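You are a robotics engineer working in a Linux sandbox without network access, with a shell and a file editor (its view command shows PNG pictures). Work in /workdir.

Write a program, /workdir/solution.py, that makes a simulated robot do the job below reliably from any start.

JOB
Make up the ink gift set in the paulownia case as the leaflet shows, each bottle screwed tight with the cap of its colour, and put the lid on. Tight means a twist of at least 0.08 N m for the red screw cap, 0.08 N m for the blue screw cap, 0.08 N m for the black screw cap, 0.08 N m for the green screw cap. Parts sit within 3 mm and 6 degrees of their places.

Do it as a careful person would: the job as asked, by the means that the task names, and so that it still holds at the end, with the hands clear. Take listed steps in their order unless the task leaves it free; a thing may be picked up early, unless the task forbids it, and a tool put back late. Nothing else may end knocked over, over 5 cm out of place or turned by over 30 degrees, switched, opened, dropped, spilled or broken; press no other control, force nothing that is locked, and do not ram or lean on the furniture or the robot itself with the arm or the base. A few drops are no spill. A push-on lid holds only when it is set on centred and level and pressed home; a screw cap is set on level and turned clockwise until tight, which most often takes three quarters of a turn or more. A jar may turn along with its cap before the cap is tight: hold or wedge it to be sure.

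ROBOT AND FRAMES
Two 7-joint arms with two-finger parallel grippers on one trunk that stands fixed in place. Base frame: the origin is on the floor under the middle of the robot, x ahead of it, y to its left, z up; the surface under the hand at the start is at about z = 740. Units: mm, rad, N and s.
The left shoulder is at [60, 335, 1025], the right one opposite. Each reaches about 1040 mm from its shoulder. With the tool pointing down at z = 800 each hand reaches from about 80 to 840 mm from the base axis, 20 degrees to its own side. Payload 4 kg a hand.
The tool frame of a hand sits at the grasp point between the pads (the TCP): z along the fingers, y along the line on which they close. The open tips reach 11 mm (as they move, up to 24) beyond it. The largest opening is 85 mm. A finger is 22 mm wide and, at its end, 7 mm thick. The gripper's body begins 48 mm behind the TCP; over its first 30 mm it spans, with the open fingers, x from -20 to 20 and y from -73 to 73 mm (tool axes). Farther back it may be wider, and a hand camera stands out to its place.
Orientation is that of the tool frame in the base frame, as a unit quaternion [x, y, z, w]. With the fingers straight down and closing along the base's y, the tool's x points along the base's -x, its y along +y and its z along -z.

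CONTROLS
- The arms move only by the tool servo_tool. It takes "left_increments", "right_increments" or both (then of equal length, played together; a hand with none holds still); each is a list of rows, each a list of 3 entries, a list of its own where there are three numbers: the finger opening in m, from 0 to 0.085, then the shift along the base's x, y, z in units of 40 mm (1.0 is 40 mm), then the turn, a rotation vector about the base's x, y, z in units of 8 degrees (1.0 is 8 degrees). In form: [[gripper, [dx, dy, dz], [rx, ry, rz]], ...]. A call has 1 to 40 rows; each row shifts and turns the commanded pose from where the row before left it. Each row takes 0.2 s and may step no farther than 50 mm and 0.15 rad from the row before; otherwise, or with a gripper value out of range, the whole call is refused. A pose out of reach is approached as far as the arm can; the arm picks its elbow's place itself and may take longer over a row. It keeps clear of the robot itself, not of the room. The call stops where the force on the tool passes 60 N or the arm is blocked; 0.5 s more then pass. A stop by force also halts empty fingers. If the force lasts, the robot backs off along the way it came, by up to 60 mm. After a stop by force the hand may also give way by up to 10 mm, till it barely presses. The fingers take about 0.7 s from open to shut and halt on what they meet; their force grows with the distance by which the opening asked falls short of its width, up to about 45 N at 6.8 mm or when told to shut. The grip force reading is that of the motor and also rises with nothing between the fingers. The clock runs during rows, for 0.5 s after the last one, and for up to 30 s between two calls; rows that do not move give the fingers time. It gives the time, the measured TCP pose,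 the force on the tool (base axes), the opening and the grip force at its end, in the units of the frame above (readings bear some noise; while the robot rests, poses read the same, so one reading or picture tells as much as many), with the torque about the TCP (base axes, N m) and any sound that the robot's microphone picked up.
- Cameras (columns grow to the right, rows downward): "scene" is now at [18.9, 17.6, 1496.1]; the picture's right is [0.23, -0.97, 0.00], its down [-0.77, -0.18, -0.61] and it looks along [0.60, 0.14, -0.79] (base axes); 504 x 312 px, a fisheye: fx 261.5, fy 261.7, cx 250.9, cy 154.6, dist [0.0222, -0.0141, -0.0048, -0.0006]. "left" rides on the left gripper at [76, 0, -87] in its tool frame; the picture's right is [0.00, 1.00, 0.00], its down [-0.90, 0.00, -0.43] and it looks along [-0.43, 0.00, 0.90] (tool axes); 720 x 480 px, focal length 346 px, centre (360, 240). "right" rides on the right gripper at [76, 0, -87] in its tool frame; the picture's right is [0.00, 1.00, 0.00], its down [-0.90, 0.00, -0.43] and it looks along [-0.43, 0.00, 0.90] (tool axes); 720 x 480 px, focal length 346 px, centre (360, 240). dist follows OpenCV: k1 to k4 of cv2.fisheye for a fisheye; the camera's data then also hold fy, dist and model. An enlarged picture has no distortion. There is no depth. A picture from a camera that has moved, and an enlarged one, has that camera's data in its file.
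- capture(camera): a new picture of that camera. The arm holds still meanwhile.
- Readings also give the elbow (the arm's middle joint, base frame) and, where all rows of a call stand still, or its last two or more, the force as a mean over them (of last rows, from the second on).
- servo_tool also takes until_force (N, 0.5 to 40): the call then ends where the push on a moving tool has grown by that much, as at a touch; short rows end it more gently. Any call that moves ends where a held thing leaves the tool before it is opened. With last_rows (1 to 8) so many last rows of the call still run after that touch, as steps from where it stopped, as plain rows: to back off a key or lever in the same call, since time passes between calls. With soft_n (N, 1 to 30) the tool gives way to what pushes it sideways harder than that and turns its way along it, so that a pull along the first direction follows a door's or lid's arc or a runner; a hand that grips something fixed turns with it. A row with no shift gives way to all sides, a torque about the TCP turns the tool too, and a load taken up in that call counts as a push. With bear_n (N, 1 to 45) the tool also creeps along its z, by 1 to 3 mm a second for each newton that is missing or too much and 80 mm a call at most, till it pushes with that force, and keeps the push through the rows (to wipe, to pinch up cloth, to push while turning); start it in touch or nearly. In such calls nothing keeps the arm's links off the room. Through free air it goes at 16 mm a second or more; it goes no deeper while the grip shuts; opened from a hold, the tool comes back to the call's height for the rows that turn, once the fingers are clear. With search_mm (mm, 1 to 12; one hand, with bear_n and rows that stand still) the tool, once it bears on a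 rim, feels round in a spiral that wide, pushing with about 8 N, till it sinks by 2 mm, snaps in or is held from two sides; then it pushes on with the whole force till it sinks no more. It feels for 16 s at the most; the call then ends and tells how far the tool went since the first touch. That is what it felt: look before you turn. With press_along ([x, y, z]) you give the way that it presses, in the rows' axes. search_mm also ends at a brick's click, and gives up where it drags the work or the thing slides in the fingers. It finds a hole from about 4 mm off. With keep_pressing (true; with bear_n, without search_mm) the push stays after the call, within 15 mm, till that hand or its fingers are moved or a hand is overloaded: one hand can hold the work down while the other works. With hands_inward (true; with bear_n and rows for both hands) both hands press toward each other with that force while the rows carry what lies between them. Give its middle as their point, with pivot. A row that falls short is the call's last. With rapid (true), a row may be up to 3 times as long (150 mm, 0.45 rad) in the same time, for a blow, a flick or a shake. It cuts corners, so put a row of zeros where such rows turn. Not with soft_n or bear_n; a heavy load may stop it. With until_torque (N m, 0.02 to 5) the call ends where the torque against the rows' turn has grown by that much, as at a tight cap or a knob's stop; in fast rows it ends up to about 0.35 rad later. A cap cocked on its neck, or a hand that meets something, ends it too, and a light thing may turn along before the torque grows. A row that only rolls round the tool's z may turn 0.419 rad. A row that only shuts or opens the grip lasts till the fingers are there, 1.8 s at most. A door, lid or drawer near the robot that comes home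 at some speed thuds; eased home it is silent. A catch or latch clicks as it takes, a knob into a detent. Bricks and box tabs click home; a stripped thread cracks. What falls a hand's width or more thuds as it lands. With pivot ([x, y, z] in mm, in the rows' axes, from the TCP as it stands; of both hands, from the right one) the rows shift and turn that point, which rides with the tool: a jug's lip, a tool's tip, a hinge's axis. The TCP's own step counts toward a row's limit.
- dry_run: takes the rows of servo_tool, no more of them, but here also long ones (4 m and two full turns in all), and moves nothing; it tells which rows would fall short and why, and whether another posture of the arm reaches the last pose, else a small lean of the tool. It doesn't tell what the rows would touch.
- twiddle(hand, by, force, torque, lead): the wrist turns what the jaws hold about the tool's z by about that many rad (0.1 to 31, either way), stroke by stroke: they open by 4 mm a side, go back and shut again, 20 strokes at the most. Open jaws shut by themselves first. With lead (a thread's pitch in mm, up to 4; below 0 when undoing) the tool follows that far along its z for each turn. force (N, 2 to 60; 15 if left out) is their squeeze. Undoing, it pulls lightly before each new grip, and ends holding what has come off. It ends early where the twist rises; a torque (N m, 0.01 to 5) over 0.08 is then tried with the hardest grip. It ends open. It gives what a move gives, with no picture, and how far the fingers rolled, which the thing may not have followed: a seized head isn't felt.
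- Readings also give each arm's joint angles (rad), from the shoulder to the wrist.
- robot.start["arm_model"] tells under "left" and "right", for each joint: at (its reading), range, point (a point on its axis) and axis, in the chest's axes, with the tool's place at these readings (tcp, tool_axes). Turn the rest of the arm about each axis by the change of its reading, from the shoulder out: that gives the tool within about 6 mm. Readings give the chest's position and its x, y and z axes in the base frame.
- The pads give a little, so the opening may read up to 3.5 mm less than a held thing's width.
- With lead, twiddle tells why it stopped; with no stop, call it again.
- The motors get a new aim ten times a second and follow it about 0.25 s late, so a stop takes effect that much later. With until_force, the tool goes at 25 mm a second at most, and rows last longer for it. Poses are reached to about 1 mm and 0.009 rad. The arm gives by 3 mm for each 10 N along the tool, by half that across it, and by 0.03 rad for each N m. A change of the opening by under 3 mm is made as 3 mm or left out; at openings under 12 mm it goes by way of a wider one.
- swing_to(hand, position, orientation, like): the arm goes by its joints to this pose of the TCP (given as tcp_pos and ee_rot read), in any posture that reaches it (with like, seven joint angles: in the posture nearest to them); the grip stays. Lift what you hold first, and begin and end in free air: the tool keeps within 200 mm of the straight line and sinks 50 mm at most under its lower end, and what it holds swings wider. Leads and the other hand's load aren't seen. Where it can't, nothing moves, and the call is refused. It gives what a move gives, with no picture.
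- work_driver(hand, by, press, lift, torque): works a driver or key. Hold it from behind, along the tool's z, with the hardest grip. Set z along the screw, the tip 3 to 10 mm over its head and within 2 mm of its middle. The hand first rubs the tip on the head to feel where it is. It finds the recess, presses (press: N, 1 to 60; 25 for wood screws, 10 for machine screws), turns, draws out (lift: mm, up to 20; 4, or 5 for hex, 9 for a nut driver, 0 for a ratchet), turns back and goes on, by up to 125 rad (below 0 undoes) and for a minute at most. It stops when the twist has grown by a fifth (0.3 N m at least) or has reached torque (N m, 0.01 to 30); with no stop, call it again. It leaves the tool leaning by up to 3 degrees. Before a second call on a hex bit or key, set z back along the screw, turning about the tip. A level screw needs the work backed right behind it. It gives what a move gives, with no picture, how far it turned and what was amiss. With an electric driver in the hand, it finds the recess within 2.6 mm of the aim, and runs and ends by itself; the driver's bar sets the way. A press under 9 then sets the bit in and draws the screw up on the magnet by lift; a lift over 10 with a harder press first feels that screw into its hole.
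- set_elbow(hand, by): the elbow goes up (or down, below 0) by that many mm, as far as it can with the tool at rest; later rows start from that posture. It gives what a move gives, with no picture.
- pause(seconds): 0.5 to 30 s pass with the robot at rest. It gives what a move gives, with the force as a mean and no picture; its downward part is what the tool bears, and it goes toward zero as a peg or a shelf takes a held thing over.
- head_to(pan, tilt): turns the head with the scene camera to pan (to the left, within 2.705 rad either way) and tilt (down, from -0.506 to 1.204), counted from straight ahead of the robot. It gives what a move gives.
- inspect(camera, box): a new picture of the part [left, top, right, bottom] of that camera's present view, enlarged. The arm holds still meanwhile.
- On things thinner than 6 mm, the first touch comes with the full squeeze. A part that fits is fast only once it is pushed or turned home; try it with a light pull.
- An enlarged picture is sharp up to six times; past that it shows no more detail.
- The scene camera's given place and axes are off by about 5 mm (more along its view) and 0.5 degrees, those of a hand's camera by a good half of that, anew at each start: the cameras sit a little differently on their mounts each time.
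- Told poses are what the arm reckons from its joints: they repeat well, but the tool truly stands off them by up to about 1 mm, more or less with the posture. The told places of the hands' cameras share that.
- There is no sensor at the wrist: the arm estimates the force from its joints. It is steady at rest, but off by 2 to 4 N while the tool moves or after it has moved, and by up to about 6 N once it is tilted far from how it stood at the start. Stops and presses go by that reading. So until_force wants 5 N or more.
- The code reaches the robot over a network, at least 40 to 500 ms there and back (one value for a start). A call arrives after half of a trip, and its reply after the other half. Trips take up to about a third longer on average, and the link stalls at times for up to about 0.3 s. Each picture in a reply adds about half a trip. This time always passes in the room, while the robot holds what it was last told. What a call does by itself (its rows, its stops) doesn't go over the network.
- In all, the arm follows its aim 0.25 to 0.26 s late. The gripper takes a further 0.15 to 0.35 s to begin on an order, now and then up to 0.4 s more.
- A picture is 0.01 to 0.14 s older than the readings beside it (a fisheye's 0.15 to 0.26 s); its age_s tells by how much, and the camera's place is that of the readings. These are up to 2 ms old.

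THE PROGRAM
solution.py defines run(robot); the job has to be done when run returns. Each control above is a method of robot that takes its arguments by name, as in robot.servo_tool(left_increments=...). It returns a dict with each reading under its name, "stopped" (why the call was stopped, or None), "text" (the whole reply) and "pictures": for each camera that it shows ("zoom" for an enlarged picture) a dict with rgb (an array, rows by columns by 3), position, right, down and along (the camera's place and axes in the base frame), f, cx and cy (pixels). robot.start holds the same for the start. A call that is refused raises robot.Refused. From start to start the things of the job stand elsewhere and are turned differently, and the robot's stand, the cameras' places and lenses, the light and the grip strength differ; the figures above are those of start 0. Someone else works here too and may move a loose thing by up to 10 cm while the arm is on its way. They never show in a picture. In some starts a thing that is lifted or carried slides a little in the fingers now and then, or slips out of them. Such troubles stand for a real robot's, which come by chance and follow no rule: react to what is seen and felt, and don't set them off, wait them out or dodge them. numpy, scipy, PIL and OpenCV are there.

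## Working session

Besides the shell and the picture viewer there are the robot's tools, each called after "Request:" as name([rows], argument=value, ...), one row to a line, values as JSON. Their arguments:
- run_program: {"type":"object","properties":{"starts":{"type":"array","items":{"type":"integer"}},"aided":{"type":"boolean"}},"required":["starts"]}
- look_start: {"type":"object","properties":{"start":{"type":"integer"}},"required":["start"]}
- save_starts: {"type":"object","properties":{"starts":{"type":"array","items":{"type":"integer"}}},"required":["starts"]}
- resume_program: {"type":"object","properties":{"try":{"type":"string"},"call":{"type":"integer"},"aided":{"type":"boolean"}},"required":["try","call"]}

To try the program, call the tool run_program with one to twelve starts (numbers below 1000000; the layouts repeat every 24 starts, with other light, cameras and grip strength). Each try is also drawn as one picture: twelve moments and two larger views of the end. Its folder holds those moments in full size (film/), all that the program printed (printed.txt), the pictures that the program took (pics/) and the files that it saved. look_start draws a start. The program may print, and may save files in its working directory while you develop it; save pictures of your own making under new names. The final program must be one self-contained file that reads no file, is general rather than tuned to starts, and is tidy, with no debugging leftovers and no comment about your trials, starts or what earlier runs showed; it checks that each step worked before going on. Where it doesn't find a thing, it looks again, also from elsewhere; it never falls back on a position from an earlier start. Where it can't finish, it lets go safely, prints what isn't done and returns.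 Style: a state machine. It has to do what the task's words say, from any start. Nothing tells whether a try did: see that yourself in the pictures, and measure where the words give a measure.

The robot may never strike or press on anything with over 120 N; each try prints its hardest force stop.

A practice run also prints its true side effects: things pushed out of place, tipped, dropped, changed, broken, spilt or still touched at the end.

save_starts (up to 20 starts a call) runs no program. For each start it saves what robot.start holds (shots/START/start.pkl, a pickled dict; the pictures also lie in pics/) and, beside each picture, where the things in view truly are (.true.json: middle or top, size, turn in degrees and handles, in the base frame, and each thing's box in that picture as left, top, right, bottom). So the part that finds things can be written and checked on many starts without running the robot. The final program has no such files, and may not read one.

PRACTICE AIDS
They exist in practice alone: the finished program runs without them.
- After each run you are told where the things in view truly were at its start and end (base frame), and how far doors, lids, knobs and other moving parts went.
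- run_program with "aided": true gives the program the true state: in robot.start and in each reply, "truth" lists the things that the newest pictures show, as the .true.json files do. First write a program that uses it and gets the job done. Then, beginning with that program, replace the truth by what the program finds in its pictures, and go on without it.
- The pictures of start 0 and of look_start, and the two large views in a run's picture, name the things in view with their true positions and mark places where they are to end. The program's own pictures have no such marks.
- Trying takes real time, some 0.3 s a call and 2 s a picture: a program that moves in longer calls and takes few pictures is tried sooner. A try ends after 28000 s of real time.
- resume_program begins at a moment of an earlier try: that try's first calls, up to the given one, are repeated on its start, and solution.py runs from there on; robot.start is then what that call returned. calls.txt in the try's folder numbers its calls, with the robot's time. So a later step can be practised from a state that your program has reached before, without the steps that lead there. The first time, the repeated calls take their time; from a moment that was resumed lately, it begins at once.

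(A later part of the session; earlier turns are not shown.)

```bash
cd /workdir && cat src/70_job.py
```

```text
# ---------------------------------------------------------------- the job

State = enum.Enum("State", "SURVEY CALIBRATE CHOOSE FIND "
                           "GRASP STAGE PRESENT ALIGN INSERT RELEASE CHECK PRESS COAX "
                           "SCREW BRACE REGRIP UNSCREW "
                           "SEARCH SWEEP EXAMINE NUDGE HAND_OVER FIND_CASE FINISH DONE")
PATIENCE = 10    # how often a state may come up for one part
HOVER = 10.0     # gap under a part that waits over its place
LEAD = 3.0       # of the bottles' thread, for each turn
TWIST = 0.28     # N m at which a cap counts as tight, well above both the need and the noise
SEATED = 2.5     # how high a part may stand and be taken as home
PECKS = ((0, 0), (0, 0), (1, 0), (-1, 0), (0, 1), (0, -1))
PEN_ON_REST = frame((10, 0, 13))
PEN_ON_BED = (45, 14, 12)  # how far off its place the pen can be while it lies on its bed
SLIDES = (  # by how much better it has to fit that a part has slid in the fingers, and how far
    (0.0, slack((0.8, 1, 0.7), (0.3, 0.3, 2))),
    (0.06, slack((6, 1, 6), (0.3, 5, 6))),
    (0.12, slack((10, 1, 10), (0.3, 25, 10))),
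)


class Job:
    """The state machine. Each state is a method that returns the next state."""

    def __init__(self, robot):
        self.robot = robot
        self.hands = left, right = Hand(robot, "left"), Hand(robot, "right")
        left.other, right.other = right, left
        self.head = Head(robot, self.hands)
        self.scene = Scene()
        self.visits = collections.Counter()
        self.last = None    # the state before the present one
        self.hand = None    # the working hand
        self.holder = None  # the other one while it holds the case down; else it is parked
        self.part = None    # the part whose turn it is
        self.hold = None    # its pose in the tool frame while it is held
        self.target = None  # its place in the case, as the working hand reckons it
        self.tight = 0      # in how many grips running a cap has been felt tight

    def run(self, state=State.SURVEY):
        while state is not State.DONE:
            self.visits[state] += 1
            trace("state", self, state)
            if self.visits[state] > PATIENCE:
                print(f"Giving up: {state.name} keeps failing.")
                state = State.DONE if state is State.FINISH else State.FINISH
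                continue
            present = state
            try:
                state = getattr(self, state.name.lower())()
            except Slip:
                print(f"The {self.part.name} slipped out of the fingers during {state.name}.")
                trace("note", "SLIP", self.hand.pose @ self.hold)
                self.part.pose, self.hold = self.hand.pose @ self.hold, None
                state = State.EXAMINE
            except CaseMoved:
                print("The case isn't seen where it stood.")
                state = State.FIND_CASE
            except (Blocked, ValueError, self.robot.Refused) as trouble:
                print(f"{state.name} was interrupted: {trouble!r}")
                trace("note", "INTERRUPTED", repr(trouble))
            self.last = present
        missing = [part.name for part in self.scene.parts if not part.packed]
        print("Not done: " + ", ".join(missing) if missing else "The gift set is made up.")

    # ------------------------------------------------------------ states: getting to know the scene

    def survey(self):
        """Clears the head's view and finds the case."""
        self.use(None)
        view = self.head.look(np.array([570, 0, TABLE]), 720)
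        for table_map in itertools.chain([TableMap(view)], self.tour()):
            if self.scene.locate(self.scene.case, [table_map]):
                self.scene.orient(self.scene.case, [table_map.view])
                return State.CALIBRATE
        return State.FINISH

    def calibrate(self):
        """Finds how the three cameras sit, from their views of the case; then maps the table."""
        case = self.scene.case
        for hand in self.hands[::-1]:
            self.use(hand)
            views = []
            for yaw in np.arange(4) * 90 * DEG * hand.side:
                self.travel(viewpoint(hand, case.position, yaw, 150))
                views.append(hand.look())
            error, pose, share = calibrate(views, case.pose)
            trace("note", "calibrated", error, pose, share)
            if share < 0.85:
                return State.SURVEY
            hand.camera_error, case.pose = error, pose
        self.use(None)
        view = self.head.look(case.position, 330)
        seen, share = fit(case.shape, case.pose, [view], slack((22, 22, 8), (0.5, 0.5, 1.5)))
        trace("note", "head", share)
        if share < 0.75:
            return State.SURVEY
        self.head.camera_error = inverse(view.told) @ case.pose @ inverse(seen) @ view.pose
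        self.scene.survey(self.overview())
        return State.CHOOSE

    def choose(self):
        """Takes up the next part of the leaflet."""
        self.visits.clear()
        self.tight = 0
        self.part = next((part for part in self.scene.parts if not part.packed), None)
        return State.FIND if self.part else State.FINISH

    def find(self):
        """Measures the part from above with the nearer hand's camera."""
        scene, part, stand = self.scene, self.part, self.stand()
        if stand.pose is None:
            return State.SEARCH
        hand = self.use_nearer(stand.position)
        yaw = hand.bearing(pointing_down(stand.position, 0)) + hand.side * 0.3
        if stand.kind.sides == 2:
            yaw += wrap(yaw_of(stand.pose) + np.pi / 2 - yaw, np.pi)
        self.travel(viewpoint(hand, stand.position, yaw), grip=85)
        view = hand.look()
        located = part.kind not in DIVIDERS and scene.locate(stand, [TableMap(view)])
        if not (located or scene.refine(stand, view, level_slack(8, 3))):
            return State.SEARCH
        self.tell_ends([view])
        if part.kind is PEN:
            part.pose = max((stand.pose @ turn @ PEN_ON_REST for turn in (np.eye(4), HALF_TURN)),
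                            key=lambda pose: glint_fit(view, pose, slack((1, 1, 0), 0.6))[1])
        return State.GRASP

    # ------------------------------------------------------------ states: packing a part

    def grasp(self):
        grasp = plan_grasp(self.scene, self.hands, self.part)
        if grasp is None:
            return State.NUDGE if self.last is State.EXAMINE else State.EXAMINE
        trace("note", "grasp", grasp.hand.name, grasp.tool[:3, 3], heading(grasp.tool) / DEG,
              lean_of(grasp.tool) @ grasp.tool[:3, :3] / DEG, grasp.direct)
        hand = self.use(grasp.hand)
        if not self.take(grasp):
            return (State.NUDGE, State.SEARCH, State.EXAMINE, State.SEARCH)[self.visits[State.GRASP] % 4]
        shallow = (inverse(hand.pose) @ grasp.tool)[2, 3] > max(4.5, grasp.depth / 2)
        hand.move(shifted(hand.aim, 20 * UP), pace=8)
        if self.askew():
            return State.HAND_OVER
        return State.PRESENT if grasp.direct and not shallow else State.STAGE

    def stage(self):
        """Sets the part down where it can be gripped better."""
        self.set_down()
        return State.FIND if tilt_of(self.part.pose) < FALLEN and self.part.kind.width > 10 else State.EXAMINE

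    def present(self):
        """Holds the part over the case with its front to the head's camera, and measures the grip."""
        part, hand = self.part, self.hand
        self.target = self.scene.case.pose @ part.place
        if part.kind in (SHORT_DIVIDER, BOTTLE, CAP, CUP):
            turn = np.pi - heading(self.tool_at(0))
            if part.kind.sides:
                turn -= wrap(turn, 2 * np.pi / part.kind.sides)
            self.hold = self.hold @ upright(0, 0, 0, -turn)
        if part.kind is SHORT_DIVIDER:
            self.target = shifted(self.target, (-120, 0, 20)) @ upright(0, 0, 0, -hand.side * 115 * DEG)
        tried = []
        for _ in range(part.kind.sides or 1):
            self.travel(self.tool_at(part.kind.entry + 2 * HOVER))
            view = self.sight(SLIDES)
            evidence = front_evidence(view, part.kind, hand.pose @ self.hold)
            trace("note", "front", float(evidence))
            if evidence > 0:
                return State.ALIGN
            tried.append((evidence, self.hold))
            self.hold = self.hold @ upright(0, 0, 0, 2 * np.pi / part.kind.sides)
        self.hold = max(tried, key=lambda trial: trial[0])[1]
        return State.ALIGN

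    def align(self):
        """Measures once more from just over the place. What has tipped too far is gripped anew."""
        part, hand = self.part, self.hand
        goal = self.tool_at(part.kind.entry + HOVER)
        if self.askew(1.5 * DEG if part.kind is CAP else FALLEN):
            return State.STAGE
        if abs(wrap(heading(goal) - heading(hand.aim))) > 0.5:
            self.travel(goal)
        else:
            hand.move(goal, pace=12, rest=2)
        self.sight(SLIDES[:1 if part.kind is SHORT_DIVIDER else 2])
        return State.INSERT

    def insert(self):
        kind, hand = self.part.kind, self.hand
        if self.enter():
            if kind is CAP:
                return State.SCREW
            hand.move(self.tool_at(kind.drop or -3), pace=6, until_force=15)
            trace("where", "down")
            if kind is LID or kind.drop + SEATED < self.height() < kind.entry - 15:
                self.bear(28)
                trace("where", "pushed")
                self.bear(0)
            if self.height() < kind.drop + 4:
                return State.RELEASE
        hand.move(shifted(hand.pose, (kind.entry + HOVER - self.height()) * UP), pace=4)
        if kind is CAP and self.visits[State.EXAMINE] and self.visits[State.INSERT] % 3 == 2:
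            self.hold = self.hold @ frame(2 * kind.shape.middle(), (np.pi, 0, 0))  # it fell on its back
            hand.move(shifted(hand.aim, 30 * UP), pace=12)
            return State.HAND_OVER
        return State.STAGE if kind.width > 10 and self.visits[State.INSERT] % 2 == 0 else State.PRESENT

    def release(self):
        self.let_go(8)
        return State.CHECK

    def check(self):
        """Looks whether the part sits in its place."""
        part, hand, scene = self.part, self.hand, self.scene
        self.target = scene.case.pose @ part.place
        self.travel(viewpoint(hand, self.target[:3, 3], np.pi, 150), grip=85)
        views = self.views()
        if part.kind is LID:
            on = scene.refine(part, views[0], slack(4, 2), self.target)
            return State.PRESS if on and self.last is not State.PRESS else State.EXAMINE
        self.anchor(views, [(part.shape, self.target)])
        if part.kind is PEN:
            return self.check_pen(views[0])
        others = scene.solids(part)
        _, seated_share = fit(part.shape, self.target, views, slack(1.2, 1.5), others=others)
        trace("seated", views, part, self.target, _, seated_share, others)
        pose, share = fit(part.shape, shifted(self.target, 9 * UP), views,
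                          slack((1.2, 1.2, 12), (1, 4, 1.5)), others=others)
        trace("seated", views, part, self.target, pose, share, others)
        raised = pose[2, 3] - self.target[2, 3]
        if part.kind is CAP:
            part.pose = shifted(self.target, max(raised, -1) * UP)
            if self.tight < 2:
                return State.REGRIP if self.holder else State.BRACE
        if seated_share > 0.6 and (raised < SEATED or share < seated_share + 0.07):
            return self.pack()
        return State.PRESS if self.last is not State.PRESS or self.visits[State.PRESS] % 2 else State.EXAMINE

    def check_pen(self, view):
        pose, merit = glint_fit(view, self.target, slack(PEN_ON_BED, 7))
        trace("note", "pen", inverse(self.target) @ pose, merit)
        trace("truth")
        if merit < 0.15:
            return State.EXAMINE
        self.part.pose, off = pose, inverse(self.target) @ pose
        limits = (2.2, 3, 3.5 * DEG) if self.visits[State.COAX] < 3 else (3.1, 3.1, 6 * DEG)
        return self.pack() if (np.abs([*off[:2, 3], yaw_of(off)]) < limits).all() else State.COAX

    def press(self):
        """Presses the part home with the finger tips, and feels how high it then stands."""
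        part, hand = self.part, self.hand
        grip, gaps = 30 if part.kind is CUP else 0, []
        height = part.shape.hull()[:, 2].max() + finger_reach(grip)
        for spot in {LONG_DIVIDER: (0, -100, 100), BED: (-22, 100, -100)}.get(part.kind, (0,)):
            top = pointing_down(carry(self.target, (spot, 0, height)), np.pi)
            self.travel(shifted(top, 35 * UP), grip)
            hand.move(shifted(top, -22 * UP), pace=5, until_force=35)
            gaps.append(hand.pose[2, 3] - top[2, 3])
            hand.move(shifted(top, 35 * UP), pace=12)
        trace("note", "pressed", gaps)
        if max(np.abs(gaps[-2:])) < SEATED:
            return self.pack()
        return State.UNSCREW if part.kind is CAP else State.CHECK

    def coax(self):
        """Under the finger tips, rolls the pen into its groove or else slides it to the middle of that."""
        hand, belly = self.hand, carry(self.part.pose, PEN_BELLY)
        along, aside, _ = carry(inverse(self.target), belly) - PEN_BELLY
        stroke = self.target[:3, :2] @ ((0, -2 * aside) if abs(aside) > 4 else (-along, 0))
        top = pointing_down(belly + finger_reach(0) * UP, yaw_of(self.target) - np.pi / 2)
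        self.travel(shifted(top, 35 * UP), grip=0)
        hand.move_exactly(shifted(top, 12 * UP))
        hand.move(shifted(top, -UP), pace=3, rest=2)
        trace("note", "on pen", hand.pose[2, 3] - top[2, 3], hand.force)
        self.bear(3)
        trace("note", "on pen", hand.pose[2, 3] - top[2, 3], hand.force)
        hand.move(shifted(hand.aim, stroke), pace=2, rest=2)
        hand.move(shifted(hand.aim, 30 * UP), pace=12)
        return State.CHECK

    def pack(self):
        self.scene.pack(self.part)
        return State.CHOOSE

    # ------------------------------------------------------------ states: the caps

    def screw(self):
        """Turns the cap as far as the wrist goes, pressing it down lightly.

        It is tight once the twist stops the hand twice running, or the pads slide down on it.
        """
        hand, signs = self.hand, 0
        self.bear(7)
        axis = (hand.aim @ self.hold)[:2, 3]
        while signs < 2 and hand.room_clockwise() > 0.3:
            depth = hand.pose[2, 3] - hand.aim[2, 3]
            if depth < 5:
                hand.move(shifted(hand.aim, np.r_[axis - (hand.aim @ self.hold)[:2, 3], depth - 7]), pace=4, rest=2)
            level = hand.pose[2, 3]
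            free = hand.play(self.helix(min(0.6, hand.room_clockwise() - 0.1)), until_torque=TWIST)
            slid = level - hand.pose[2, 3] > 1.3
            signs = 2 if slid else 0 if free else signs + 1
< truncated lines 304-346 >
...name} isn't seen where it was expected.")
        self.use(None)
        maps = self.overview()
        standing = self.stand() in self.scene.survey(maps)
        if not (standing and self.visits[State.SEARCH] % 2) and self.scene.spot(self.stand(), maps):
            return State.EXAMINE
        return State.FIND if standing else State.SWEEP

    def sweep(self):
        """Looks for the part all over the table with the hands' cameras."""
        for table_map in self.tour():
            if self.scene.spot(self.stand(), [table_map]) and (state := self.examine()) is not State.SEARCH:
                return state
        return State.SEARCH if self.visits[State.SWEEP] < 2 else State.FINISH

    def examine(self):
        """Looks from several sides at where the part is thought to be, to see how it lies."""
        part, spot = self.part, self.part.position
        hand, views = self.use_nearer(spot), []
        for winding in (4.6, 2.5, 0.4):
            yaw = hand.bearing(pointing_down(spot, 0)) + hand.side * winding
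            self.travel(viewpoint(hand, spot, yaw), grip=85)
            views.append(hand.look())
        trace("examine_extra", self, views)
        part.stand = None
        if not self.scene.examine(part, [TableMap(view) for view in views]):
            return State.SEARCH
        self.tell_ends(views)
        off = inverse(self.scene.case.pose @ part.place) @ part.pose
        limits = PEN_ON_BED if part.kind is PEN else (5, 5, max(part.kind.entry - 12, 9))
        in_place = (np.abs(off[:3, 3]) < limits).all() and tilt_of(off) < 10 * DEG
        front_known = self.visits[State.ALIGN] or part.kind not in (BOTTLE, LONG_DIVIDER)
        return State.CHECK if in_place and front_known and self.last is not State.CHECK else State.GRASP

    def nudge(self):
        """Pushes a part that leaves the fingers no room out into the open."""
        hand, tool, shift = plan_nudge(self.scene, self.hands, self.part)
        if hand is None:
            return State.SEARCH
        trace("note", "nudge", hand.name, tool, shift)
        self.use(hand)
        self.travel(shifted(tool, 50 * UP), grip=0)
        hand.move_exactly(shifted(tool, 40 * UP))
        if hand.move(tool, pace=8, until_force=12):
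            hand.move(shifted(tool, shift), pace=5, until_force=12)
        self.part.pose = shifted(self.part.pose, (hand.pose - tool)[:3, 3] * (1, 1, 0))
        hand.move(shifted(hand.aim, -5 * unit(shift)), pace=5)
        return State.EXAMINE

    def hand_over(self):
        """Passes a part that had fallen over to the other hand, which takes it the right way up."""
        giver = self.use(self.hand)
        offer, grasp = plan_handover(self.scene, giver, self.part, self.hold)
        if grasp is None or not self.askew():
            return State.STAGE
        trace("note", "handover", giver.posture(offer), grasp.hand.posture(grasp.tool))
        self.travel(offer)
        self.part.pose = offer @ self.hold
        taken = self.take(grasp)
        if taken:
            giver.let_go(giver.width + FINGER_ROOM, 60)
        self.use(self.hand)
        return State.PRESENT if taken and grasp.direct else State.STAGE

    def find_case(self):
        """Takes the hand out of the head's view, and looks for the case."""
        hand = self.use(self.hand)
        self.travel(shifted(hand.aim, (380, 380 * hand.side, TABLE + 150) - hand.aim[:3, 3]))
        self.part.pose = None if self.hold is None else hand.pose @ self.hold
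        found = self.scene.locate_case([TableMap(self.head.look(self.scene.case.position, 620))])
        self.part.pose = self.scene.case.pose @ self.part.place
        if not found:
            return State.FIND_CASE
        trace("note", "case", self.scene.case.pose)
        return State.CHECK if self.hold is None else State.PRESENT

    def finish(self):
        """Lets go of what is still held, in its place or on the table, and clears the hands."""
        if self.hold is not None:
            off = carry(inverse(self.scene.case.pose @ self.part.place), (self.hand.pose @ self.hold)[:3, 3])
            if norm(off) < self.part.kind.entry:
                self.let_go(8)
            else:
                self.set_down()
        self.use(None)
        return State.DONE

    # ------------------------------------------------------------ moving

    def use(self, hand):
        """Makes this the working hand, with the other one parked."""
        if self.holder:
            holder, self.holder = self.holder, None
            holder.move(shifted(holder.aim, 45 * UP), pace=12, rest=2)
            holder.aim = holder.pose.copy()
        for other in sorted(self.hands, key=lambda other: -other.side * other.pose[1, 3]):
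            if other is not hand:
                other.park()
        self.hand = hand
        return hand

    def use_nearer(self, point):
        return self.use(min(self.hands, key=lambda hand: norm(hand.shoulder - point)))

    def travel(self, goal, grip=None, hand=None):
        """Takes a hand, else the working one, to the goal: over the things and round the leaflet."""
        hand = hand or self.hand
        hand.grip = hand.grip if grip is None else grip
        hold = self.hold if hand is self.hand else None
        bodies = [(hand_shape(hand.grip), np.eye(4)), *([] if hold is None else [(self.part.shape, hold)])]
        below = max(pose[2, 3] - carry(pose @ offset, shape.hull())[:, 2].min()
                    for pose in hand.route(goal, TABLE)[::4] for shape, offset in bodies)
        leaflet = [thing for thing in self.scene.others() if thing.kind is LEAFLET]
        for route in bent_routes(self.scene, hand, hand.route(goal, CARRY_HEIGHT + below), self.part, hold):
            if all(clearance(shape, pose @ offset, leaflet) > 15
                   for pose in route[2:-3] for shape, offset in bodies):
                break
        hand.follow(route, ROW_SHIFT if hold is None else 30)

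    def take(self, grasp):
        """Looks at the part once more from close by, and grips it. Tells whether it is held."""
        hand, stand, offered = grasp.hand, self.stand(), grasp.hand.other.loaded
        planned = stand.pose
        near = hand.pulled_in(grasp.tool @ frame((0, 0, -grasp.depth - 30)))
        self.travel(near, grasp.width + grasp.room, hand)
        if not (self.scene.refine(stand, hand.look(), slack(4, 6) if offered else level_slack(3, 2)) or offered):
            return False
        tool = stand.pose @ inverse(planned) @ grasp.tool
        hand.move_exactly(tool @ frame((0, 0, -grasp.depth - 3)))
        if not hand.move(tool, pace=8, rest=2, until_force=12):
            hand.move(hand.pose @ frame((0, 0, -0.5)), pace=4, rest=1)
        if not ((inverse(hand.pose) @ tool)[2, 3] < min(5.5, grasp.depth - 2) and hand.close_on(grasp.width)):
            trace("note", "NOT TAKEN", hand.opening, hand.force, inverse(hand.pose) @ tool)
            hand.let_go(grasp.width + grasp.room, grasp.depth + 10)
            return False
        off = inverse(hand.pose) @ tool
        trace("note", "closed", hand.opening, hand.force, off)
        self.hand, self.hold = hand, frame(off[:3, 3] * (1, 0, 1), rotvec_of(off) * (0, 1, 0)) @ grasp.hold
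        return True

    def take_cap(self, yaw):
        tool, hold = usual_grip(CAP, 0, yaw - yaw_of(self.part.pose))
        return self.take(Grasp(self.hand, self.part.pose @ tool, hold, CAP.width, CAP.depth()))

    def let_go(self, room):
        hand = self.hand
        self.part.pose, self.hold = hand.pose @ self.hold, None
        hand.let_go(hand.width + room)

    def set_down(self):
        """Sets the held part on a free spot, as nearly upright as the hand may lean for it."""
        pose = pointing_down((0, 0, 0), heading(self.hand.aim)) @ self.hold
        righting = min(tilt_of(pose), 30 * DEG) if tilt_of(pose) < 60 * DEG else 0
        spot = free_spot(self.scene, self.part, frame(rotvec=unit(np.cross(pose[:3, 2], UP)) * righting) @ pose)
        tool = spot @ inverse(self.hold)
        self.travel(shifted(tool, 40 * UP))
        self.hand.move(shifted(tool, -6 * UP), pace=4, until_force=7)
        trace("note", "staged", self.hand.pose @ self.hold, self.hand.force)
        self.let_go(FINGER_ROOM)

    def bear(self, depth):
        """Aims that far below where the tool is held up; the arm's give makes 1.2 N of each mm."""
        hand = self.hand
        deeper = depth - (hand.pose[2, 3] - hand.aim[2, 3])
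        hand.move(shifted(hand.aim, deeper * (hand.inward(hand.aim[:3, 3]) / 15 - UP)), pace=4, rest=2)

    def helix(self, turn):
        """Poses that turn the held cap clockwise by that angle, following the thread."""
        aim = self.hand.aim
        return [shifted(turned(aim, -angle * UP, (aim @ self.hold)[:3, 3]), -angle / (2 * np.pi) * LEAD * UP)
                for angle in np.linspace(0, turn, int(abs(turn) / 0.07) + 2)[1:]]

    def tool_at(self, height):
        """The tool pose that holds the part so high over its place."""
        return shifted(self.target, height * UP) @ inverse(self.hold)

    def askew(self, limit=FALLEN):
        return tilt_of(DOWN @ self.hold) > limit

    def height(self):
        """How far the highest corner of the held part is above where it belongs."""
        hull = self.part.shape.hull()
        return (carry(inverse(self.target) @ self.hand.pose @ self.hold, hull) - hull)[:, 2].max()

    def enter(self):
        """Tries the place, and then spots around it, until the part goes in."""
        hand, above = self.hand, self.part.kind.entry + 3
        hand.move_exactly(self.tool_at(above), 5)
        for miss in PECKS:
            hand.move(shifted(self.tool_at(above), (*miss, 0)), pace=4)
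            if self.dip(np.r_[miss, 0]):
                return True
            if self.askew():
                break
            hand.make_up_error()
        return False

    def dip(self, miss):
        """Lowers the part bit by bit until it is well in, with one wiggle where it is held up."""
        hand, kind = self.hand, self.part.kind
        enough, wiggled = max(kind.entry - 6, kind.drop + 2.5), False
        for _ in range(8):
            goal = max(min(self.height(), kind.entry) - 3.5, kind.drop)
            hand.move(shifted(self.tool_at(goal), miss), pace=2, rest=2)
            if kind in (LONG_DIVIDER, BED, LID):
                self.sight(SLIDES[:2])
            trace("where", "dip")
            if self.height() > max(goal + 1.5, enough):
                if wiggled:
                    break
                self.wiggle(shifted(hand.aim, (hand.pose[2, 3] - hand.aim[2, 3] - 1.5) * UP), 1.1)
                wiggled = True
                trace("where", "wiggled")
            if self.height() <= enough:
                return True
        return False

    def wiggle(self, tool, radius):
        """Rubs the part round in small circles, turning it a little to and fro."""
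        poses = []
        twist = radius / max(norm(self.part.shape.hull()[:, :2]).max(), 40)
        for angle in np.arange(16) * np.pi / 4:
            pose = shifted(tool, radius * np.array([np.cos(angle), np.sin(angle), 0]))
            poses.append(turned(pose, UP * twist * np.sin(1.5 * angle), pose[:3, 3]))
        self.hand.play(poses + [tool] * 3)

    # ------------------------------------------------------------ measuring

    def stand(self):
        """What is looked for to find the part: the glass pen is found by its rest."""
        return self.part.stand or self.part

    def overview(self):
        return [TableMap(self.head.look(np.array([570, y, TABLE]), 720)) for y in (350, -350, 0)]

    def tour(self):
        """Yields maps from each hand's camera, taken all over its side of the table."""
        for hand, (x, y) in itertools.product(self.hands, ((400, 400), (400, 100), (660, 100), (660, 400))):
            self.use(hand)
            self.travel(viewpoint(hand, np.array([x, y * hand.side, TABLE]), np.pi, 230), grip=85)
            yield TableMap(hand.look())

    def tell_ends(self, views):
        """Settles which way round the bed, the lid or a fallen divider lies."""
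        part = self.part
        flat = part.kind in DIVIDERS and abs(part.pose[2, 1]) > 0.97
        if flat and sum(chamfer_evidence(view, part.shape, part.pose) for view in views) < -0.25:
            part.pose = part.pose @ UPSIDE_DOWN
        if part.kind is BED:
            self.scene.orient(part, views)
        if part.kind is LID and sum(brand_evidence(view, part.pose) for view in views) < 0:
            part.pose = part.pose @ HALF_TURN

    def views(self):
        """Pictures of the case from the working hand and from the head."""
        return self.hand.look(), self.head.look(self.scene.case.position + 30 * UP, 335)

    def anchor(self, views, held):
        """Measures the case, in the end by the first view alone, and sets the other views by it."""
        case, pivot = self.scene.case, self.hand.pose
        others = [*self.scene.solids(case, self.part), *held]
        rough, share = fit(case.shape, case.pose, views, slack((7, 7, 1.5), (0.2, 0.2, 4)), pivot, others)
        trace("note", "rough", float(share))
        if share < 0.55:
            raise CaseMoved
        here, share = fit(case.shape, rough, views[:1], slack(1.5, (0.2, 0.2, 0.5)), pivot, others)
        trace("anchor", views[0], case, here, share, others, pivot)
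        for view in views[1:]:
            register(view, case.shape, here, others)
        ends = borne_out([Match(views[-1], CASE_ENDS, here, 2, others)], here)
        trace("note", "ends", float(ends))
        if ends < 0.6:
            raise CaseMoved
        self.target = here @ self.part.place
        self.scene.move_case(here)

    def sight(self, slides):
        """Measures the case and how the part sits in the fingers. Gives the head's view."""
        part, hand = self.part, self.hand
        pose, pads = hand.pose @ self.hold, hand.pose @ frame((0, 0, 15))
        views = self.views()
        if part.kind is not LID:
            self.anchor(views, [(part.shape, pose)])
        others = self.scene.solids(part)
        if part.kind is not PEN:
            fits = []
            for rank, (doubt, play) in enumerate(slides):
                tipping = 0.05 if part.kind is CAP and rank < 2 else 1
                spinning = 1 if part.kind is BOTTLE else 0.1
                seen, share = fit(part.shape, pose, views, play * (1, 1, 1, 1, tipping, spinning), pads, others)
                trace("inhand", views, part, pose, seen, share, others, pads)
                fits.append((seen, share - doubt))
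            pose = max(fits, key=lambda result: result[1])[0]
            self.hold = inverse(hand.pose) @ pose
        if part.kind is LID and self.height() > LID.entry - 2:
            register(views[1], part.shape, pose, others)
            self.anchor(views[1:], [(part.shape, pose)])
        return views[1]


def run(robot):
    Job(robot).run()
```

```bash
cd /workdir && for s in 24 27 28; do echo == $s; grep -E "PEN OFF|   pen \[|on pen|TRUTH gift|COAX" runs/027_start$s/printed.txt | cut -c1-220 | head -50; done
```

```text
== 24
== 27
== 28
```

```bash
cd /workdir && ls runs/027_start24 | head -20; cat dev/lg.sh; cat dev/x_cfg.py; cat runs/027_start24/printed.txt | head -30
```

```text
calls.txt
d001_refine.jpg
d002_refine.jpg
d003_examine.jpg
d004_examine.jpg
d005_examine.jpg
d006_examine.jpg
d007_examine.jpg
d008_examine.jpg
d009_examine.jpg
d010_examine.jpg
d011_refine.jpg
d012_examine.jpg
d013_examine.jpg
d014_examine.jpg
d015_examine.jpg
d016_examine.jpg
d017_examine.jpg
d018_examine.jpg
d019_examine.jpg
#!/bin/bash
# lg.sh run pattern-of-part [filter]: log lines of the parts that match
awk -v p="$2" '/^==/{on=($0~p)} on' /workdir/runs/$1/log.txt | grep -v -E "^== (CHOOSE|CARRY|RELEASE|GRASP|ALIGN|CHECK|INSERT)" | grep -E "${3:-.}" | sed -e "s/'s line.*//" -e 's/^ *//' | cut -c1-${W:-200}
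CHANCE = lambda name: 1.0 if 'divider' in name else 0
WANT = lambda name: name in ('long divider', 'short divider 1', 'short divider 2', 'pen bed', 'pen', 'red bottle', 'red cap')
Job.search = lambda job: _skip(job) if job.visits[State.SEARCH] > 3 else _search0(job)
Job.examine = lambda job: _skip(job) if job.visits[State.EXAMINE] > 6 else _examine0(job)
SEED = 3
_insert0, _screw0 = Job.insert, Job.screw
def _insert(job):
    if job.part.kind is not PEN or _S.get('pen'): return _insert0(job)
    _S['pen'] = 1; rng = _S['rng']
    off = (rng.choice([-1, 1]) * rng.uniform(3, 16), rng.choice([0, 0, 9, 11, -9]), 0); _say('   PEN OFF', np.array(off))
    job.hand.move(shifted(job.tool_at(20), job.target[:3, :3] @ off), pace=4, rest=2)
    return State.RELEASE
def _screw(job):
    if _S.get('jam'): return _screw0(job) if job.visits[State.SCREW] < 3 else _skip2(job)
    _S['jam'] = 1; job.bear(7); job.hand.play(job.helix(_S['rng'].uniform(0.5, 3))); job.bear(0); job.tight = 2
    return State.RELEASE
def _skip2(job): job.let_go(8); return _skip(job)
Job.insert, Job.screw = _insert, _screw
The long divider slipped out of the fingers during PRESENT.
The short divider 1 slipped out of the fingers during PRESENT.
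The short divider 2 slipped out of the fingers during PRESENT.
Giving up: CHECK keeps failing.
Not done: short divider 3, short divider 4, pen, blue bottle, black bottle, green bottle, red cap, blue cap, black cap, green cap, cup, lid
```

```bash
cd /workdir && for s in 24 27 28 29; do echo == $s; grep -E "PEN OFF|   pen \[|on pen|TRUTH.*(gift|glass pen|dip pen)|COAX" runs/027_start$s/log.txt | sed -e "s/'s line.*//" | cut -c1-200 | head -32; done
```

```text
== 24
   PEN OFF [8.21 0.00 0.00]
   pen [10.0 0.30 0.00 -0.00 0.00 -1.17] 0.30
   TRUTH gift glass pen [578.0, -59.0, 767.0] -90.00 88
== COAX pen call 422 t 839
   on pen 0.46 [-1.10 -0.30 1.90]
   on pen 0.46 [-1.80 -0.50 4.20]
   pen [4.52 1.45 0.00 -0.00 0.00 -0.58] 0.28
   TRUTH gift glass pen [579.0, -50.0, 767.0] -90.00 88
== COAX pen call 434 t 856
   on pen 0.06 [-0.40 -1.60 1.50]
   on pen -0.14 [-1.10 -2.10 4.60]
   pen [4.02 1.46 0.00 -0.00 -0.00 -0.58] 0.28
   TRUTH gift glass pen [580.0, -46.0, 767.0] -90.00 88
== COAX pen call 446 t 873
   on pen 0.06 [-0.60 -1.50 1.60]
   on pen -0.04 [-1.30 -2.00 4.00]
   pen [4.52 1.45 0.00 -0.00 -0.00 -0.58] 0.30
   TRUTH gift glass pen [581.0, -44.0, 767.0] -90.00 88
== COAX pen call 458 t 890
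   on pen 0.32 [-0.30 0.60 1.80]
   on pen 0.32 [-1.20 0.20 4.60]
   pen [5.03 1.40 0.00 0.00 0.00 -1.17] 0.29
   TRUTH gift glass pen [582.0, -40.0, 767.0] -90.00 88
== COAX pen call 470 t 907
   on pen 0.11 [-0.20 -0.70 1.60]
   on pen 0.01 [-1.00 -1.00 4.60]
   pen [4.02 1.96 0.00 0.00 -0.00 -0.58] 0.30
   TRUTH gift glass pen [583.0, -37.0, 767.0] -90.00 88
== COAX pen call 482 t 923
   on pen 0.27 [-2.50 0.50 1.00]
   on pen 0.17 [-3.40 0.20 4.40]
   pen [4.53 1.41 0.00 0.00 -0.00 -1.17] 0.31
== 27
   PEN OFF [7.45 0.00 0.00]
   pen [6.99 -0.57 0.00 0.00 -0.00 -0.58] 0.30
   TRUTH gift glass pen [622.0, -56.0, 767.0] -91.00 88
== COAX pen call 382 t 802
   on pen 0.75 [1.80 0.10 -0.20]
   on pen 0.65 [2.10 -0.30 2.00]
   pen [4.50 -0.05 0.00 0.00 -0.00 -0.58] 0.29
   TRUTH gift glass pen [623.0, -50.0, 767.0] -89.00 88
== COAX pen call 394 t 820
   on pen 0.68 [-0.10 -0.60 0.50]
   on pen 0.68 [-0.60 -0.90 2.70]
   pen [4.50 0.45 0.00 0.00 0.00 -0.58] 0.31
   TRUTH gift glass pen [624.0, -47.0, 767.0] -89.00 88
== COAX pen call 406 t 838
   on pen 0.34 [-0.60 0.90 1.20]
   on pen 0.34 [-0.20 0.70 2.90]
   pen [4.50 0.45 0.00 -0.00 -0.00 -0.58] 0.32
   TRUTH gift glass pen [624.0, -44.0, 767.0] -89.00 88
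== COAX pen call 418 t 856
   on pen 0.50 [1.50 1.00 2.00]
   on pen 0.50 [1.90 0.90 3.40]
   pen [4.00 0.46 0.00 0.00 -0.00 -0.58] 0.29
   TRUTH gift glass pen [625.0, -41.0, 767.0] -89.00 88
== COAX pen call 430 t 875
   on pen 0.52 [-0.90 -1.50 2.90]
   on pen 0.52 [-0.20 -1.10 4.30]
   pen [4.01 0.42 0.00 -0.00 0.00 -1.17] 0.31
   TRUTH gift glass pen [626.0, -38.0, 767.0] -89.00 88
== COAX pen call 442 t 893
   on pen 0.75 [1.40 -0.40 3.10]
   on pen 0.75 [0.50 -0.90 4.80]
   pen [3.51 0.43 0.00 -0.00 0.00 -1.17] 0.30
== 28
   PEN OFF [-13.9 9.00 0.00]
   pen [-18.4 7.38 0.00 0.00 -0.00 -1.17] 0.31
   TRUTH gift glass pen [587.0, -33.0, 773.0] -92.00 88
== COAX pen call 366 t 782
   on pen 5.96 [-1.10 -2.50 11.3]
   on pen 6.16 [0.70 -1.50 5.70]
   pen [-23.6 3.78 0.00 -0.00 0.00 1.75] 0.26
   TRUTH gift glass pen [574.0, -33.0, 773.0] -98.00 88
== COAX pen call 387 t 818
   on pen 5.47 [-0.70 -2.50 11.2]
   on pen 5.67 [1.00 -0.80 5.40]
   pen [-15.5 -0.76 0.00 -0.00 -0.00 4.67] 0.28
   TRUTH gift glass pen [568.0, -33.0, 773.0] 3.00 88
== COAX pen call 399 t 839
   on pen 6.64 [0.30 -2.00 10.4]
   on pen 6.84 [1.40 -1.30 4.70]
   pen [-11.5 -0.94 0.00 0.00 -0.00 4.67] 0.29
   TRUTH gift glass pen [568.0, -47.0, 773.0] 3.00 88
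== COAX pen call 411 t 860
   on pen 6.55 [-0.60 -2.90 12.9]
   on pen 6.85 [1.20 -1.90 5.30]
   pen [-11.5 -0.94 0.00 -0.00 -0.00 4.67] 0.27
   TRUTH gift glass pen [568.0, -57.0, 773.0] 3.00 88
== COAX pen call 423 t 880
   on pen 6.11 [-1.10 -2.60 11.1]
   on pen 6.31 [1.00 -1.60 4.60]
   pen [-16.5 -0.51 0.00 -0.00 -0.00 5.25] 0.28
   TRUTH gift glass pen [568.0, -68.0, 773.0] 3.00 88
== COAX pen call 444 t 916
   on pen 6.61 [-0.10 -2.20 12.1]
   on pen 6.81 [1.40 -2.30 6.20]
   pen [-11.0 -0.40 0.00 0.00 0.00 4.67] 0.28
== 29
   PEN OFF [3.91 9.00 0.00]
   pen [2.63 6.45 0.00 0.00 0.00 -1.17] 0.27
   TRUTH gift glass pen [581.0, 98.0, 773.0] -90.00 88
== COAX pen call 341 t 629
   on pen 7.55 [-0.90 1.00 14.3]
   on pen 7.85 [-0.10 0.60 7.40]
   pen [3.00 4.50 0.00 0.00 0.00 0.00] 0.26
   TRUTH gift glass pen [571.0, 97.0, 773.0] -90.00 88
== COAX pen call 353 t 647
   on pen 7.52 [-0.90 0.10 14.6]
   on pen 8.02 [0.90 -0.50 7.30]
   pen [3.93 3.58 -0.00 -0.00 -0.00 1.17] 0.26
   TRUTH gift glass pen [564.0, 97.0, 773.0] -90.00 88
== COAX pen call 365 t 664
   on pen 7.79 [-2.00 1.80 16.2]
   on pen 7.89 [0.70 -0.40 7.10]
   pen [3.50 -0.11 0.00 0.00 -0.00 -1.75] 0.28
   TRUTH gift glass pen [554.0, 97.0, 767.0] -4.00 88
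== COAX pen call 377 t 681
   on pen 1.82 [-0.10 0.50 7.70]
   on pen 1.82 [0.10 0.50 7.60]
   pen [1.51 0.45 0.00 0.00 -0.00 -1.75] 0.28
   TRUTH gift glass pen [555.0, 98.0, 767.0] -4.00 88
```

```bash
cd /workdir && cat src/20_things.py src/37_marks.py
```

```text
# ---------------------------------------------------------------- the things (mm)
# Each has its origin in the middle of its foot and its length along x.

TABLE = 740.0
FLOOR, LEDGE, RIM = 5.0, 28.0, 36.0
CELL_Y, LONG_GROOVE_Y, BED_Y = -20.0, 4.5, 24.5
CELLS = (-98.0, -49.0, 0.0, 49.0, 98.0)
GROOVES = (-73.5, -24.5, 24.5, 73.5)
PEN_AXIS, PEN_BELLY = 4.0, (30, 0, 9)
PALE, WALNUT = ("pale wood", "shaded pale wood", "white"), ("walnut", "shaded walnut")


def both(half, middle=0.0):
    return (middle - half, middle + half)


def case_shape(dividers=0):
    """The case with so many short dividers in it; they show best where it stands lengthwise."""
    shape = Shape().box(both(130), both(52), (0, FLOOR)).rectangle(both(130), both(52), 0, (20, 8))
    shape.rectangle(both(130), both(52), LEDGE, (30, 14)).posts(both(130), both(52), (0, LEDGE), 4)
    shape.rectangle(both(125), both(47), RIM, (30, 14)).rectangle(both(120), both(42), RIM, (30, 14))
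    for sign in (-1, 1):
        for length, width, height in ((125, 47, RIM), (130, 52, LEDGE)):
            shape.box(both(length), (sign * 42, sign * width), (0, height))
            shape.box((sign * 120, sign * length), both(width), (0, height))
    shape.posts(both(120), both(2.8, LONG_GROOVE_Y), (12, RIM), 4)
    for groove, cell in zip(GROOVES, CELLS):
        shape.posts(both(2.8, groove), [-42], (12, RIM), 3).ring(8.9, FLOOR, 16, cell, -16)
    for groove in GROOVES[:dividers]:
        xs, ys = both(2.5, groove), both(22, CELL_Y)
        shape.box(xs, ys, (FLOOR, FLOOR + 30)).rectangle(xs, ys, FLOOR + 30, (0, 8))
    return shape


def case_ends():
    """The edges that tell where the case stands lengthwise."""
    return Shape().box(both(130), both(52), (0, LEDGE), (0, 7, 10)).box(both(125), both(47), (0, RIM))


def divider_shape(half, count, grooves=()):
    shape = Shape().box(both(half), both(2.5), (0, 30)).posts(both(half), both(2.5), (2, 30), 12)
    shape.rectangle(both(half), both(2.5), 30, (count, 6)).rectangle(both(half), both(2.5), 2, (0, 6))
    shape.rectangle(both(half - 2), both(2.5), 0, (count, 0))
    for groove in grooves:
        shape.posts(both(2.8, groove), [-2.5], (0, 30), 4)
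    return shape


def bed_shape():
    shape = Shape().box(both(119), both(16.5), (0, 12))
    shape.rectangle(both(119), both(16.5), 0, (20, 4)).posts(both(119), both(16.5), (0, 24), 4)
    shape.rectangle((-8, 22), both(16.5), 12, (6, 0)).posts((-8, 22), both(16.5), (12, 24), 2)
    for sign, gap in ((-1, -8), (1, 22)):
        shape.rectangle((gap, sign * 119), both(16.5), 24, (16, 8))
        shape.rectangle((gap, sign * 82), both(6.5), 24, (10, 3))
        shape.box((gap, sign * 119), both(16.5), (0, 24))
    return shape


def rest_shape():
    shape = Shape().box(both(60), both(16), (0, 5)).rectangle(both(48), both(16), 5, (20, 0))
    for along, across in itertools.product((-1, 1), repeat=2):
        xs, ys = (along * 48, along * 60), (across * 5.7, across * 16)
        shape.box(xs, ys, (0, 18)).rectangle(xs, ys, 18, (3, 3))
    return shape.posts(both(60), both(16), (0, 18), 3)


def bottle_shape():
    body, shoulder = both(21.3), both(17.7)
    shape = Shape().box(body, body, (1.3, 31.8), (10, 10, 4)).box(shoulder, shoulder, (0, 35.2))
    return shape.rectangle(shoulder, shoulder, 35.2, (10, 10)).ring(8.4, 50, 36).cylinder(10, (35, 49.9))


def cup_shape():
    shape = Shape().ring(20.9, 47.8, 36).ring(18.5, 47.8, 36).ring(21, 36, 24).ring(21, 40.3, 24)
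    return shape.ring(19.5, 1.8, 24).cylinder(21, (8, 47.5), 8).cylinder(18, (0, 8))


def leaflet_shape():
    """Its leaning face, as steps."""
    shape = Shape()
    for height in range(0, 280, 20):
        shape.line((-215, height / 2, height), (215, height / 2, height), 30)
        shape.box(both(220), both(9, height / 2), (max(height - 20, 0), height + 5))
    return shape


def lid_shape():
    shape = Shape().box(both(130), both(52), (0, 38), (30, 14, 5))
    return shape.box(both(45), both(8), (38, 52), (16, 4, 3))


@dataclasses.dataclass(eq=False)
class Kind:
    """What a sort of thing looks like and how it is handled."""

    shape: Shape
    sides: int = 2            # yaws in a full turn at which its outline is the same; 0 if round
    width: float = 0.0        # between the pads
    tips: float = 0.0         # height of the finger tips over its foot in a grip
    spots: tuple = (0.0,)     # where along its length it may be gripped
    entry: float = 31.0       # height over its place at which it meets the case
    drop: float = 0.0         # height over its place at which the fingers have no more room
    marks: tuple = ()         # pieces of it that show well, as (shape, colours other than its own)
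    waists: tuple = ((0, 0, 15),)  # where it is gripped when it has fallen over or is hemmed in

    def depth(self):
        return self.shape.hull()[:, 2].max() - self.tips

    def yaws(self):
        return np.arange(0, 360 / self.sides, 3 * self.sides) * DEG if self.sides else np.zeros(1)


CASE, CASE_ENDS = Kind(case_shape()), case_ends()
LEAFLET, LEAFLET_FOOT = Kind(leaflet_shape()), Kind(Shape().box(both(210), (0, 30), (0, 40)))
RACK = Kind(Shape().box(both(131.5), both(46), (0, 17), (30, 12, 3)))
REST = Kind(rest_shape())
LONG_DIVIDER = Kind(divider_shape(122, 44, GROOVES), width=5, tips=14,
                    waists=grid((-108, -80, -49, 49, 80, 108), [0], [15]))
SHORT_DIVIDER = Kind(divider_shape(24, 28), width=5, tips=14)
BED = Kind(bed_shape(), width=33, tips=16, spots=(-22, 36), drop=16,
           waists=grid((-100, -70, -40, 40, 70, 100), [0], [12]))
PEN = Kind(Shape().box(both(79), both(4), (0, 8)), width=7, tips=-4, spots=(7,), entry=17, drop=9,
           marks=((Shape().box(both(77), both(1), both(1, PEN_AXIS)), None),),
           waists=grid((-35, -15, 7, 25), [0], [PEN_AXIS]))
BOTTLE = Kind(bottle_shape(), sides=4, width=20, tips=36.5,
              marks=((bottle_shape(), None), (Shape().cylinder(8, (42, 50)), None)))
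CAP = Kind(Shape().ring(12.1, 15.8, 48).ring(12.4, 0, 32).ring(10, 0, 48).cylinder(12.4, (0, 15.5), 4),
           sides=0, width=25, tips=3, entry=12, drop=6, waists=((0, 0, -2),))
CUP = Kind(cup_shape(), sides=0, width=42, tips=34)
LID = Kind(lid_shape(), width=16, tips=40, entry=8,
           marks=((lid_shape(), None), (Shape().box(both(45), both(8), (38, 52)), WALNUT)))
DIVIDERS = (LONG_DIVIDER, SHORT_DIVIDER)
UPSIDE_DOWN = frame((0, 0, 30), (0, np.pi, 0))  # leaves a divider the same but for its chamfered foot


@dataclasses.dataclass(eq=False)
class Thing:
    name: str
    kind: Kind
    colours: tuple
    place: np.ndarray = None  # where it belongs, in the frame of the case
    pose: np.ndarray = None   # where it was last seen
    packed: bool = False
    stand: "Thing" = None     # what it is found by, as long as it lies on that

    @property
    def shape(self):
        return self.kind.shape

    @property
    def position(self):
        return self.pose[:3, 3]


def parts_in_order():
    """The parts in the order of the leaflet."""
    inks = [("red", "wine"), ("blue",), ("black",), ("green",)]
    return [
        Thing("long divider", LONG_DIVIDER, WALNUT, upright(0, LONG_GROOVE_Y, FLOOR)),
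        *(Thing(f"short divider {number}", SHORT_DIVIDER, WALNUT, upright(x, CELL_Y, FLOOR, 90 * DEG))
          for number, x in enumerate(GROOVES, 1)),
        Thing("pen bed", BED, ("wine", "red"), upright(0, BED_Y, FLOOR)),
        Thing("pen", PEN, (), upright(0, BED_Y, FLOOR + 18)),
        *(Thing(f"{ink[0]} bottle", BOTTLE, ink, upright(x, CELL_Y, FLOOR)) for ink, x in zip(inks, CELLS)),
        *(Thing(f"{ink[0]} cap", CAP, ink, upright(x, CELL_Y, FLOOR + 38.5)) for ink, x in zip(inks, CELLS)),
        Thing("cup", CUP, ("white",), upright(CELLS[-1], CELL_Y, FLOOR)),
        Thing("lid", LID, PALE, upright(0, 0, LEDGE)),
    ]


def finger_reach(opening):
    """How far the finger tips stand beyond the TCP."""
    return float(np.interp(opening, (0, 12, 25, 43, 60, 85), (23.8, 24.1, 23.6, 21.8, 18.7, 11.0)))


def gripper_shape(opening):
    """The gripper in the tool frame."""
    shape, half, tip = Shape(), opening / 2, finger_reach(opening)
    for sign in (-1, 1):
        shape.box(both(11), (sign * half, sign * (half + 7)), (tip - 7, tip))
        shape.box(both(11), (sign * half, sign * (half + 13.5)), (tip - 40, tip - 6))
        shape.box(both(11), (sign * half, sign * (half + 24)), (tip - 40, tip - 29))
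        shape.box(both(15), (sign * half / 2, sign * (half + 33)), (tip - 55, tip - 40))
        shape.box(both(14), (0, sign * (half / 2 + 50)), (tip - 95, tip - 55))
        shape.box(both(19), (0, sign * (half / 2 + 30)), (tip - 72, tip - 45))
    return shape.box(both(20), both(42), (-90, -48))


def hand_shape(opening):
    """The gripper with its camera and the wrist."""
    return gripper_shape(opening).box((45, 105), both(50), (-135, -80)).cylinder(46, (-350, -75))


# ---------------------------------------------------------------- telling front from back

def groove_evidence(view, pose):
    """Above zero where the long divider's front shows its grooves."""
    edginess = []
    for aside in (0, 12):
        lines = Shape()
        for groove in GROOVES:
            lines.posts(both(2.8, groove + aside), [-2.5], (2, 28), 8)
        _, pixels, normals = view.outline(lines, pose, ())
        edginess.append(view.edginess(pixels, normals).sum() / max(len(pixels), 1))
    return edginess[0] - edginess[1] - 0.1


def label_evidence(view, pose):
    """Above zero where the bottle's front shows its label."""
    points = carry(pose, grid(spread(13, 1), [-21.6], np.arange(10, 25)))
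    colours = likeness(view, view.project(points)[None])
    return sum(colours[name] for name in PALE).mean() - 0.1


def brand_evidence(view, pose):
    """Above zero where the lid's brand mark is on its right, so that it reads from the front."""
    busy = []
    for middle in (85, -85):
        points = carry(pose, np.concatenate(np.meshgrid(middle + spread(32, 1), spread(36, 1), [38]), -1))
        light = tones(view.sample(view.project(points)))[..., 2]
        strokes = cv2.morphologyEx(light, cv2.MORPH_BLACKHAT, np.ones((1, 7)))
        busy.append(strokes.ravel()[view.shows(points.reshape(-1, 3))].sum())
    return (busy[0] - busy[1]) / (sum(busy) + 1e-6)


def chamfer_evidence(view, shape, pose):
    """Above zero where a divider that lies flat shows its cut corners, against the table, at its foot."""
    half, face = shape.hull()[:, 0].max(), np.copysign(2.5, pose[2, 1])
    along, across = np.meshgrid(*[np.arange(-1, 6, 0.5)] * 2)
    evidence = 0.0
    for end in (-1, 1):
        corners = carry(pose, [np.dstack([end * (half - along), 0 * along + face, z]) for z in (across, 30 - across)])
        brown = tones(view.sample(view.project(np.vstack(corners)))).reshape(corners.shape) @ (1, -1, 0)
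        if view.shows(corners.reshape(-1, 3)).all() and (brown[:, -1, -1] - brown[:, 0, 0]).min() > 0.4:
            square = np.minimum(brown[:, :6, 10:].mean(2, keepdims=True), brown[:, 10:, :6].mean(1, keepdims=True))
            evidence += (square - brown[:, :6, :6]).mean((1, 2)) @ (1, -1)
    return evidence


def tell_nib(views, pose):
    """The pose of the pen with that axis, with its nib at the end where the glints show it."""
    middle, along = carry(pose, PEN_AXIS * UP), pose[:3, 0]
    poses = [frame(middle) @ axes_from(np.cross(UP, way * along), UP) @ frame(-PEN_AXIS * UP) for way in (1, -1)]
    fits = max(([glint_fit(view, pose, slack((8, 2, 0), 1)) for view in views] for pose in poses),
               key=lambda fits: sum(merit for _, merit in fits))
    pose = max(fits, key=lambda result: result[1])[0]
    return pose @ frame((np.median([(inverse(pose) @ other)[0, 3] for other, _ in fits]), 0, 0))


def front_evidence(view, kind, pose):
    """Above zero where the thing's front faces the camera, or where it has no front."""
    test = {LONG_DIVIDER: groove_evidence, BOTTLE: label_evidence}.get(kind)
    return test(view, pose) if test else 1.0
```

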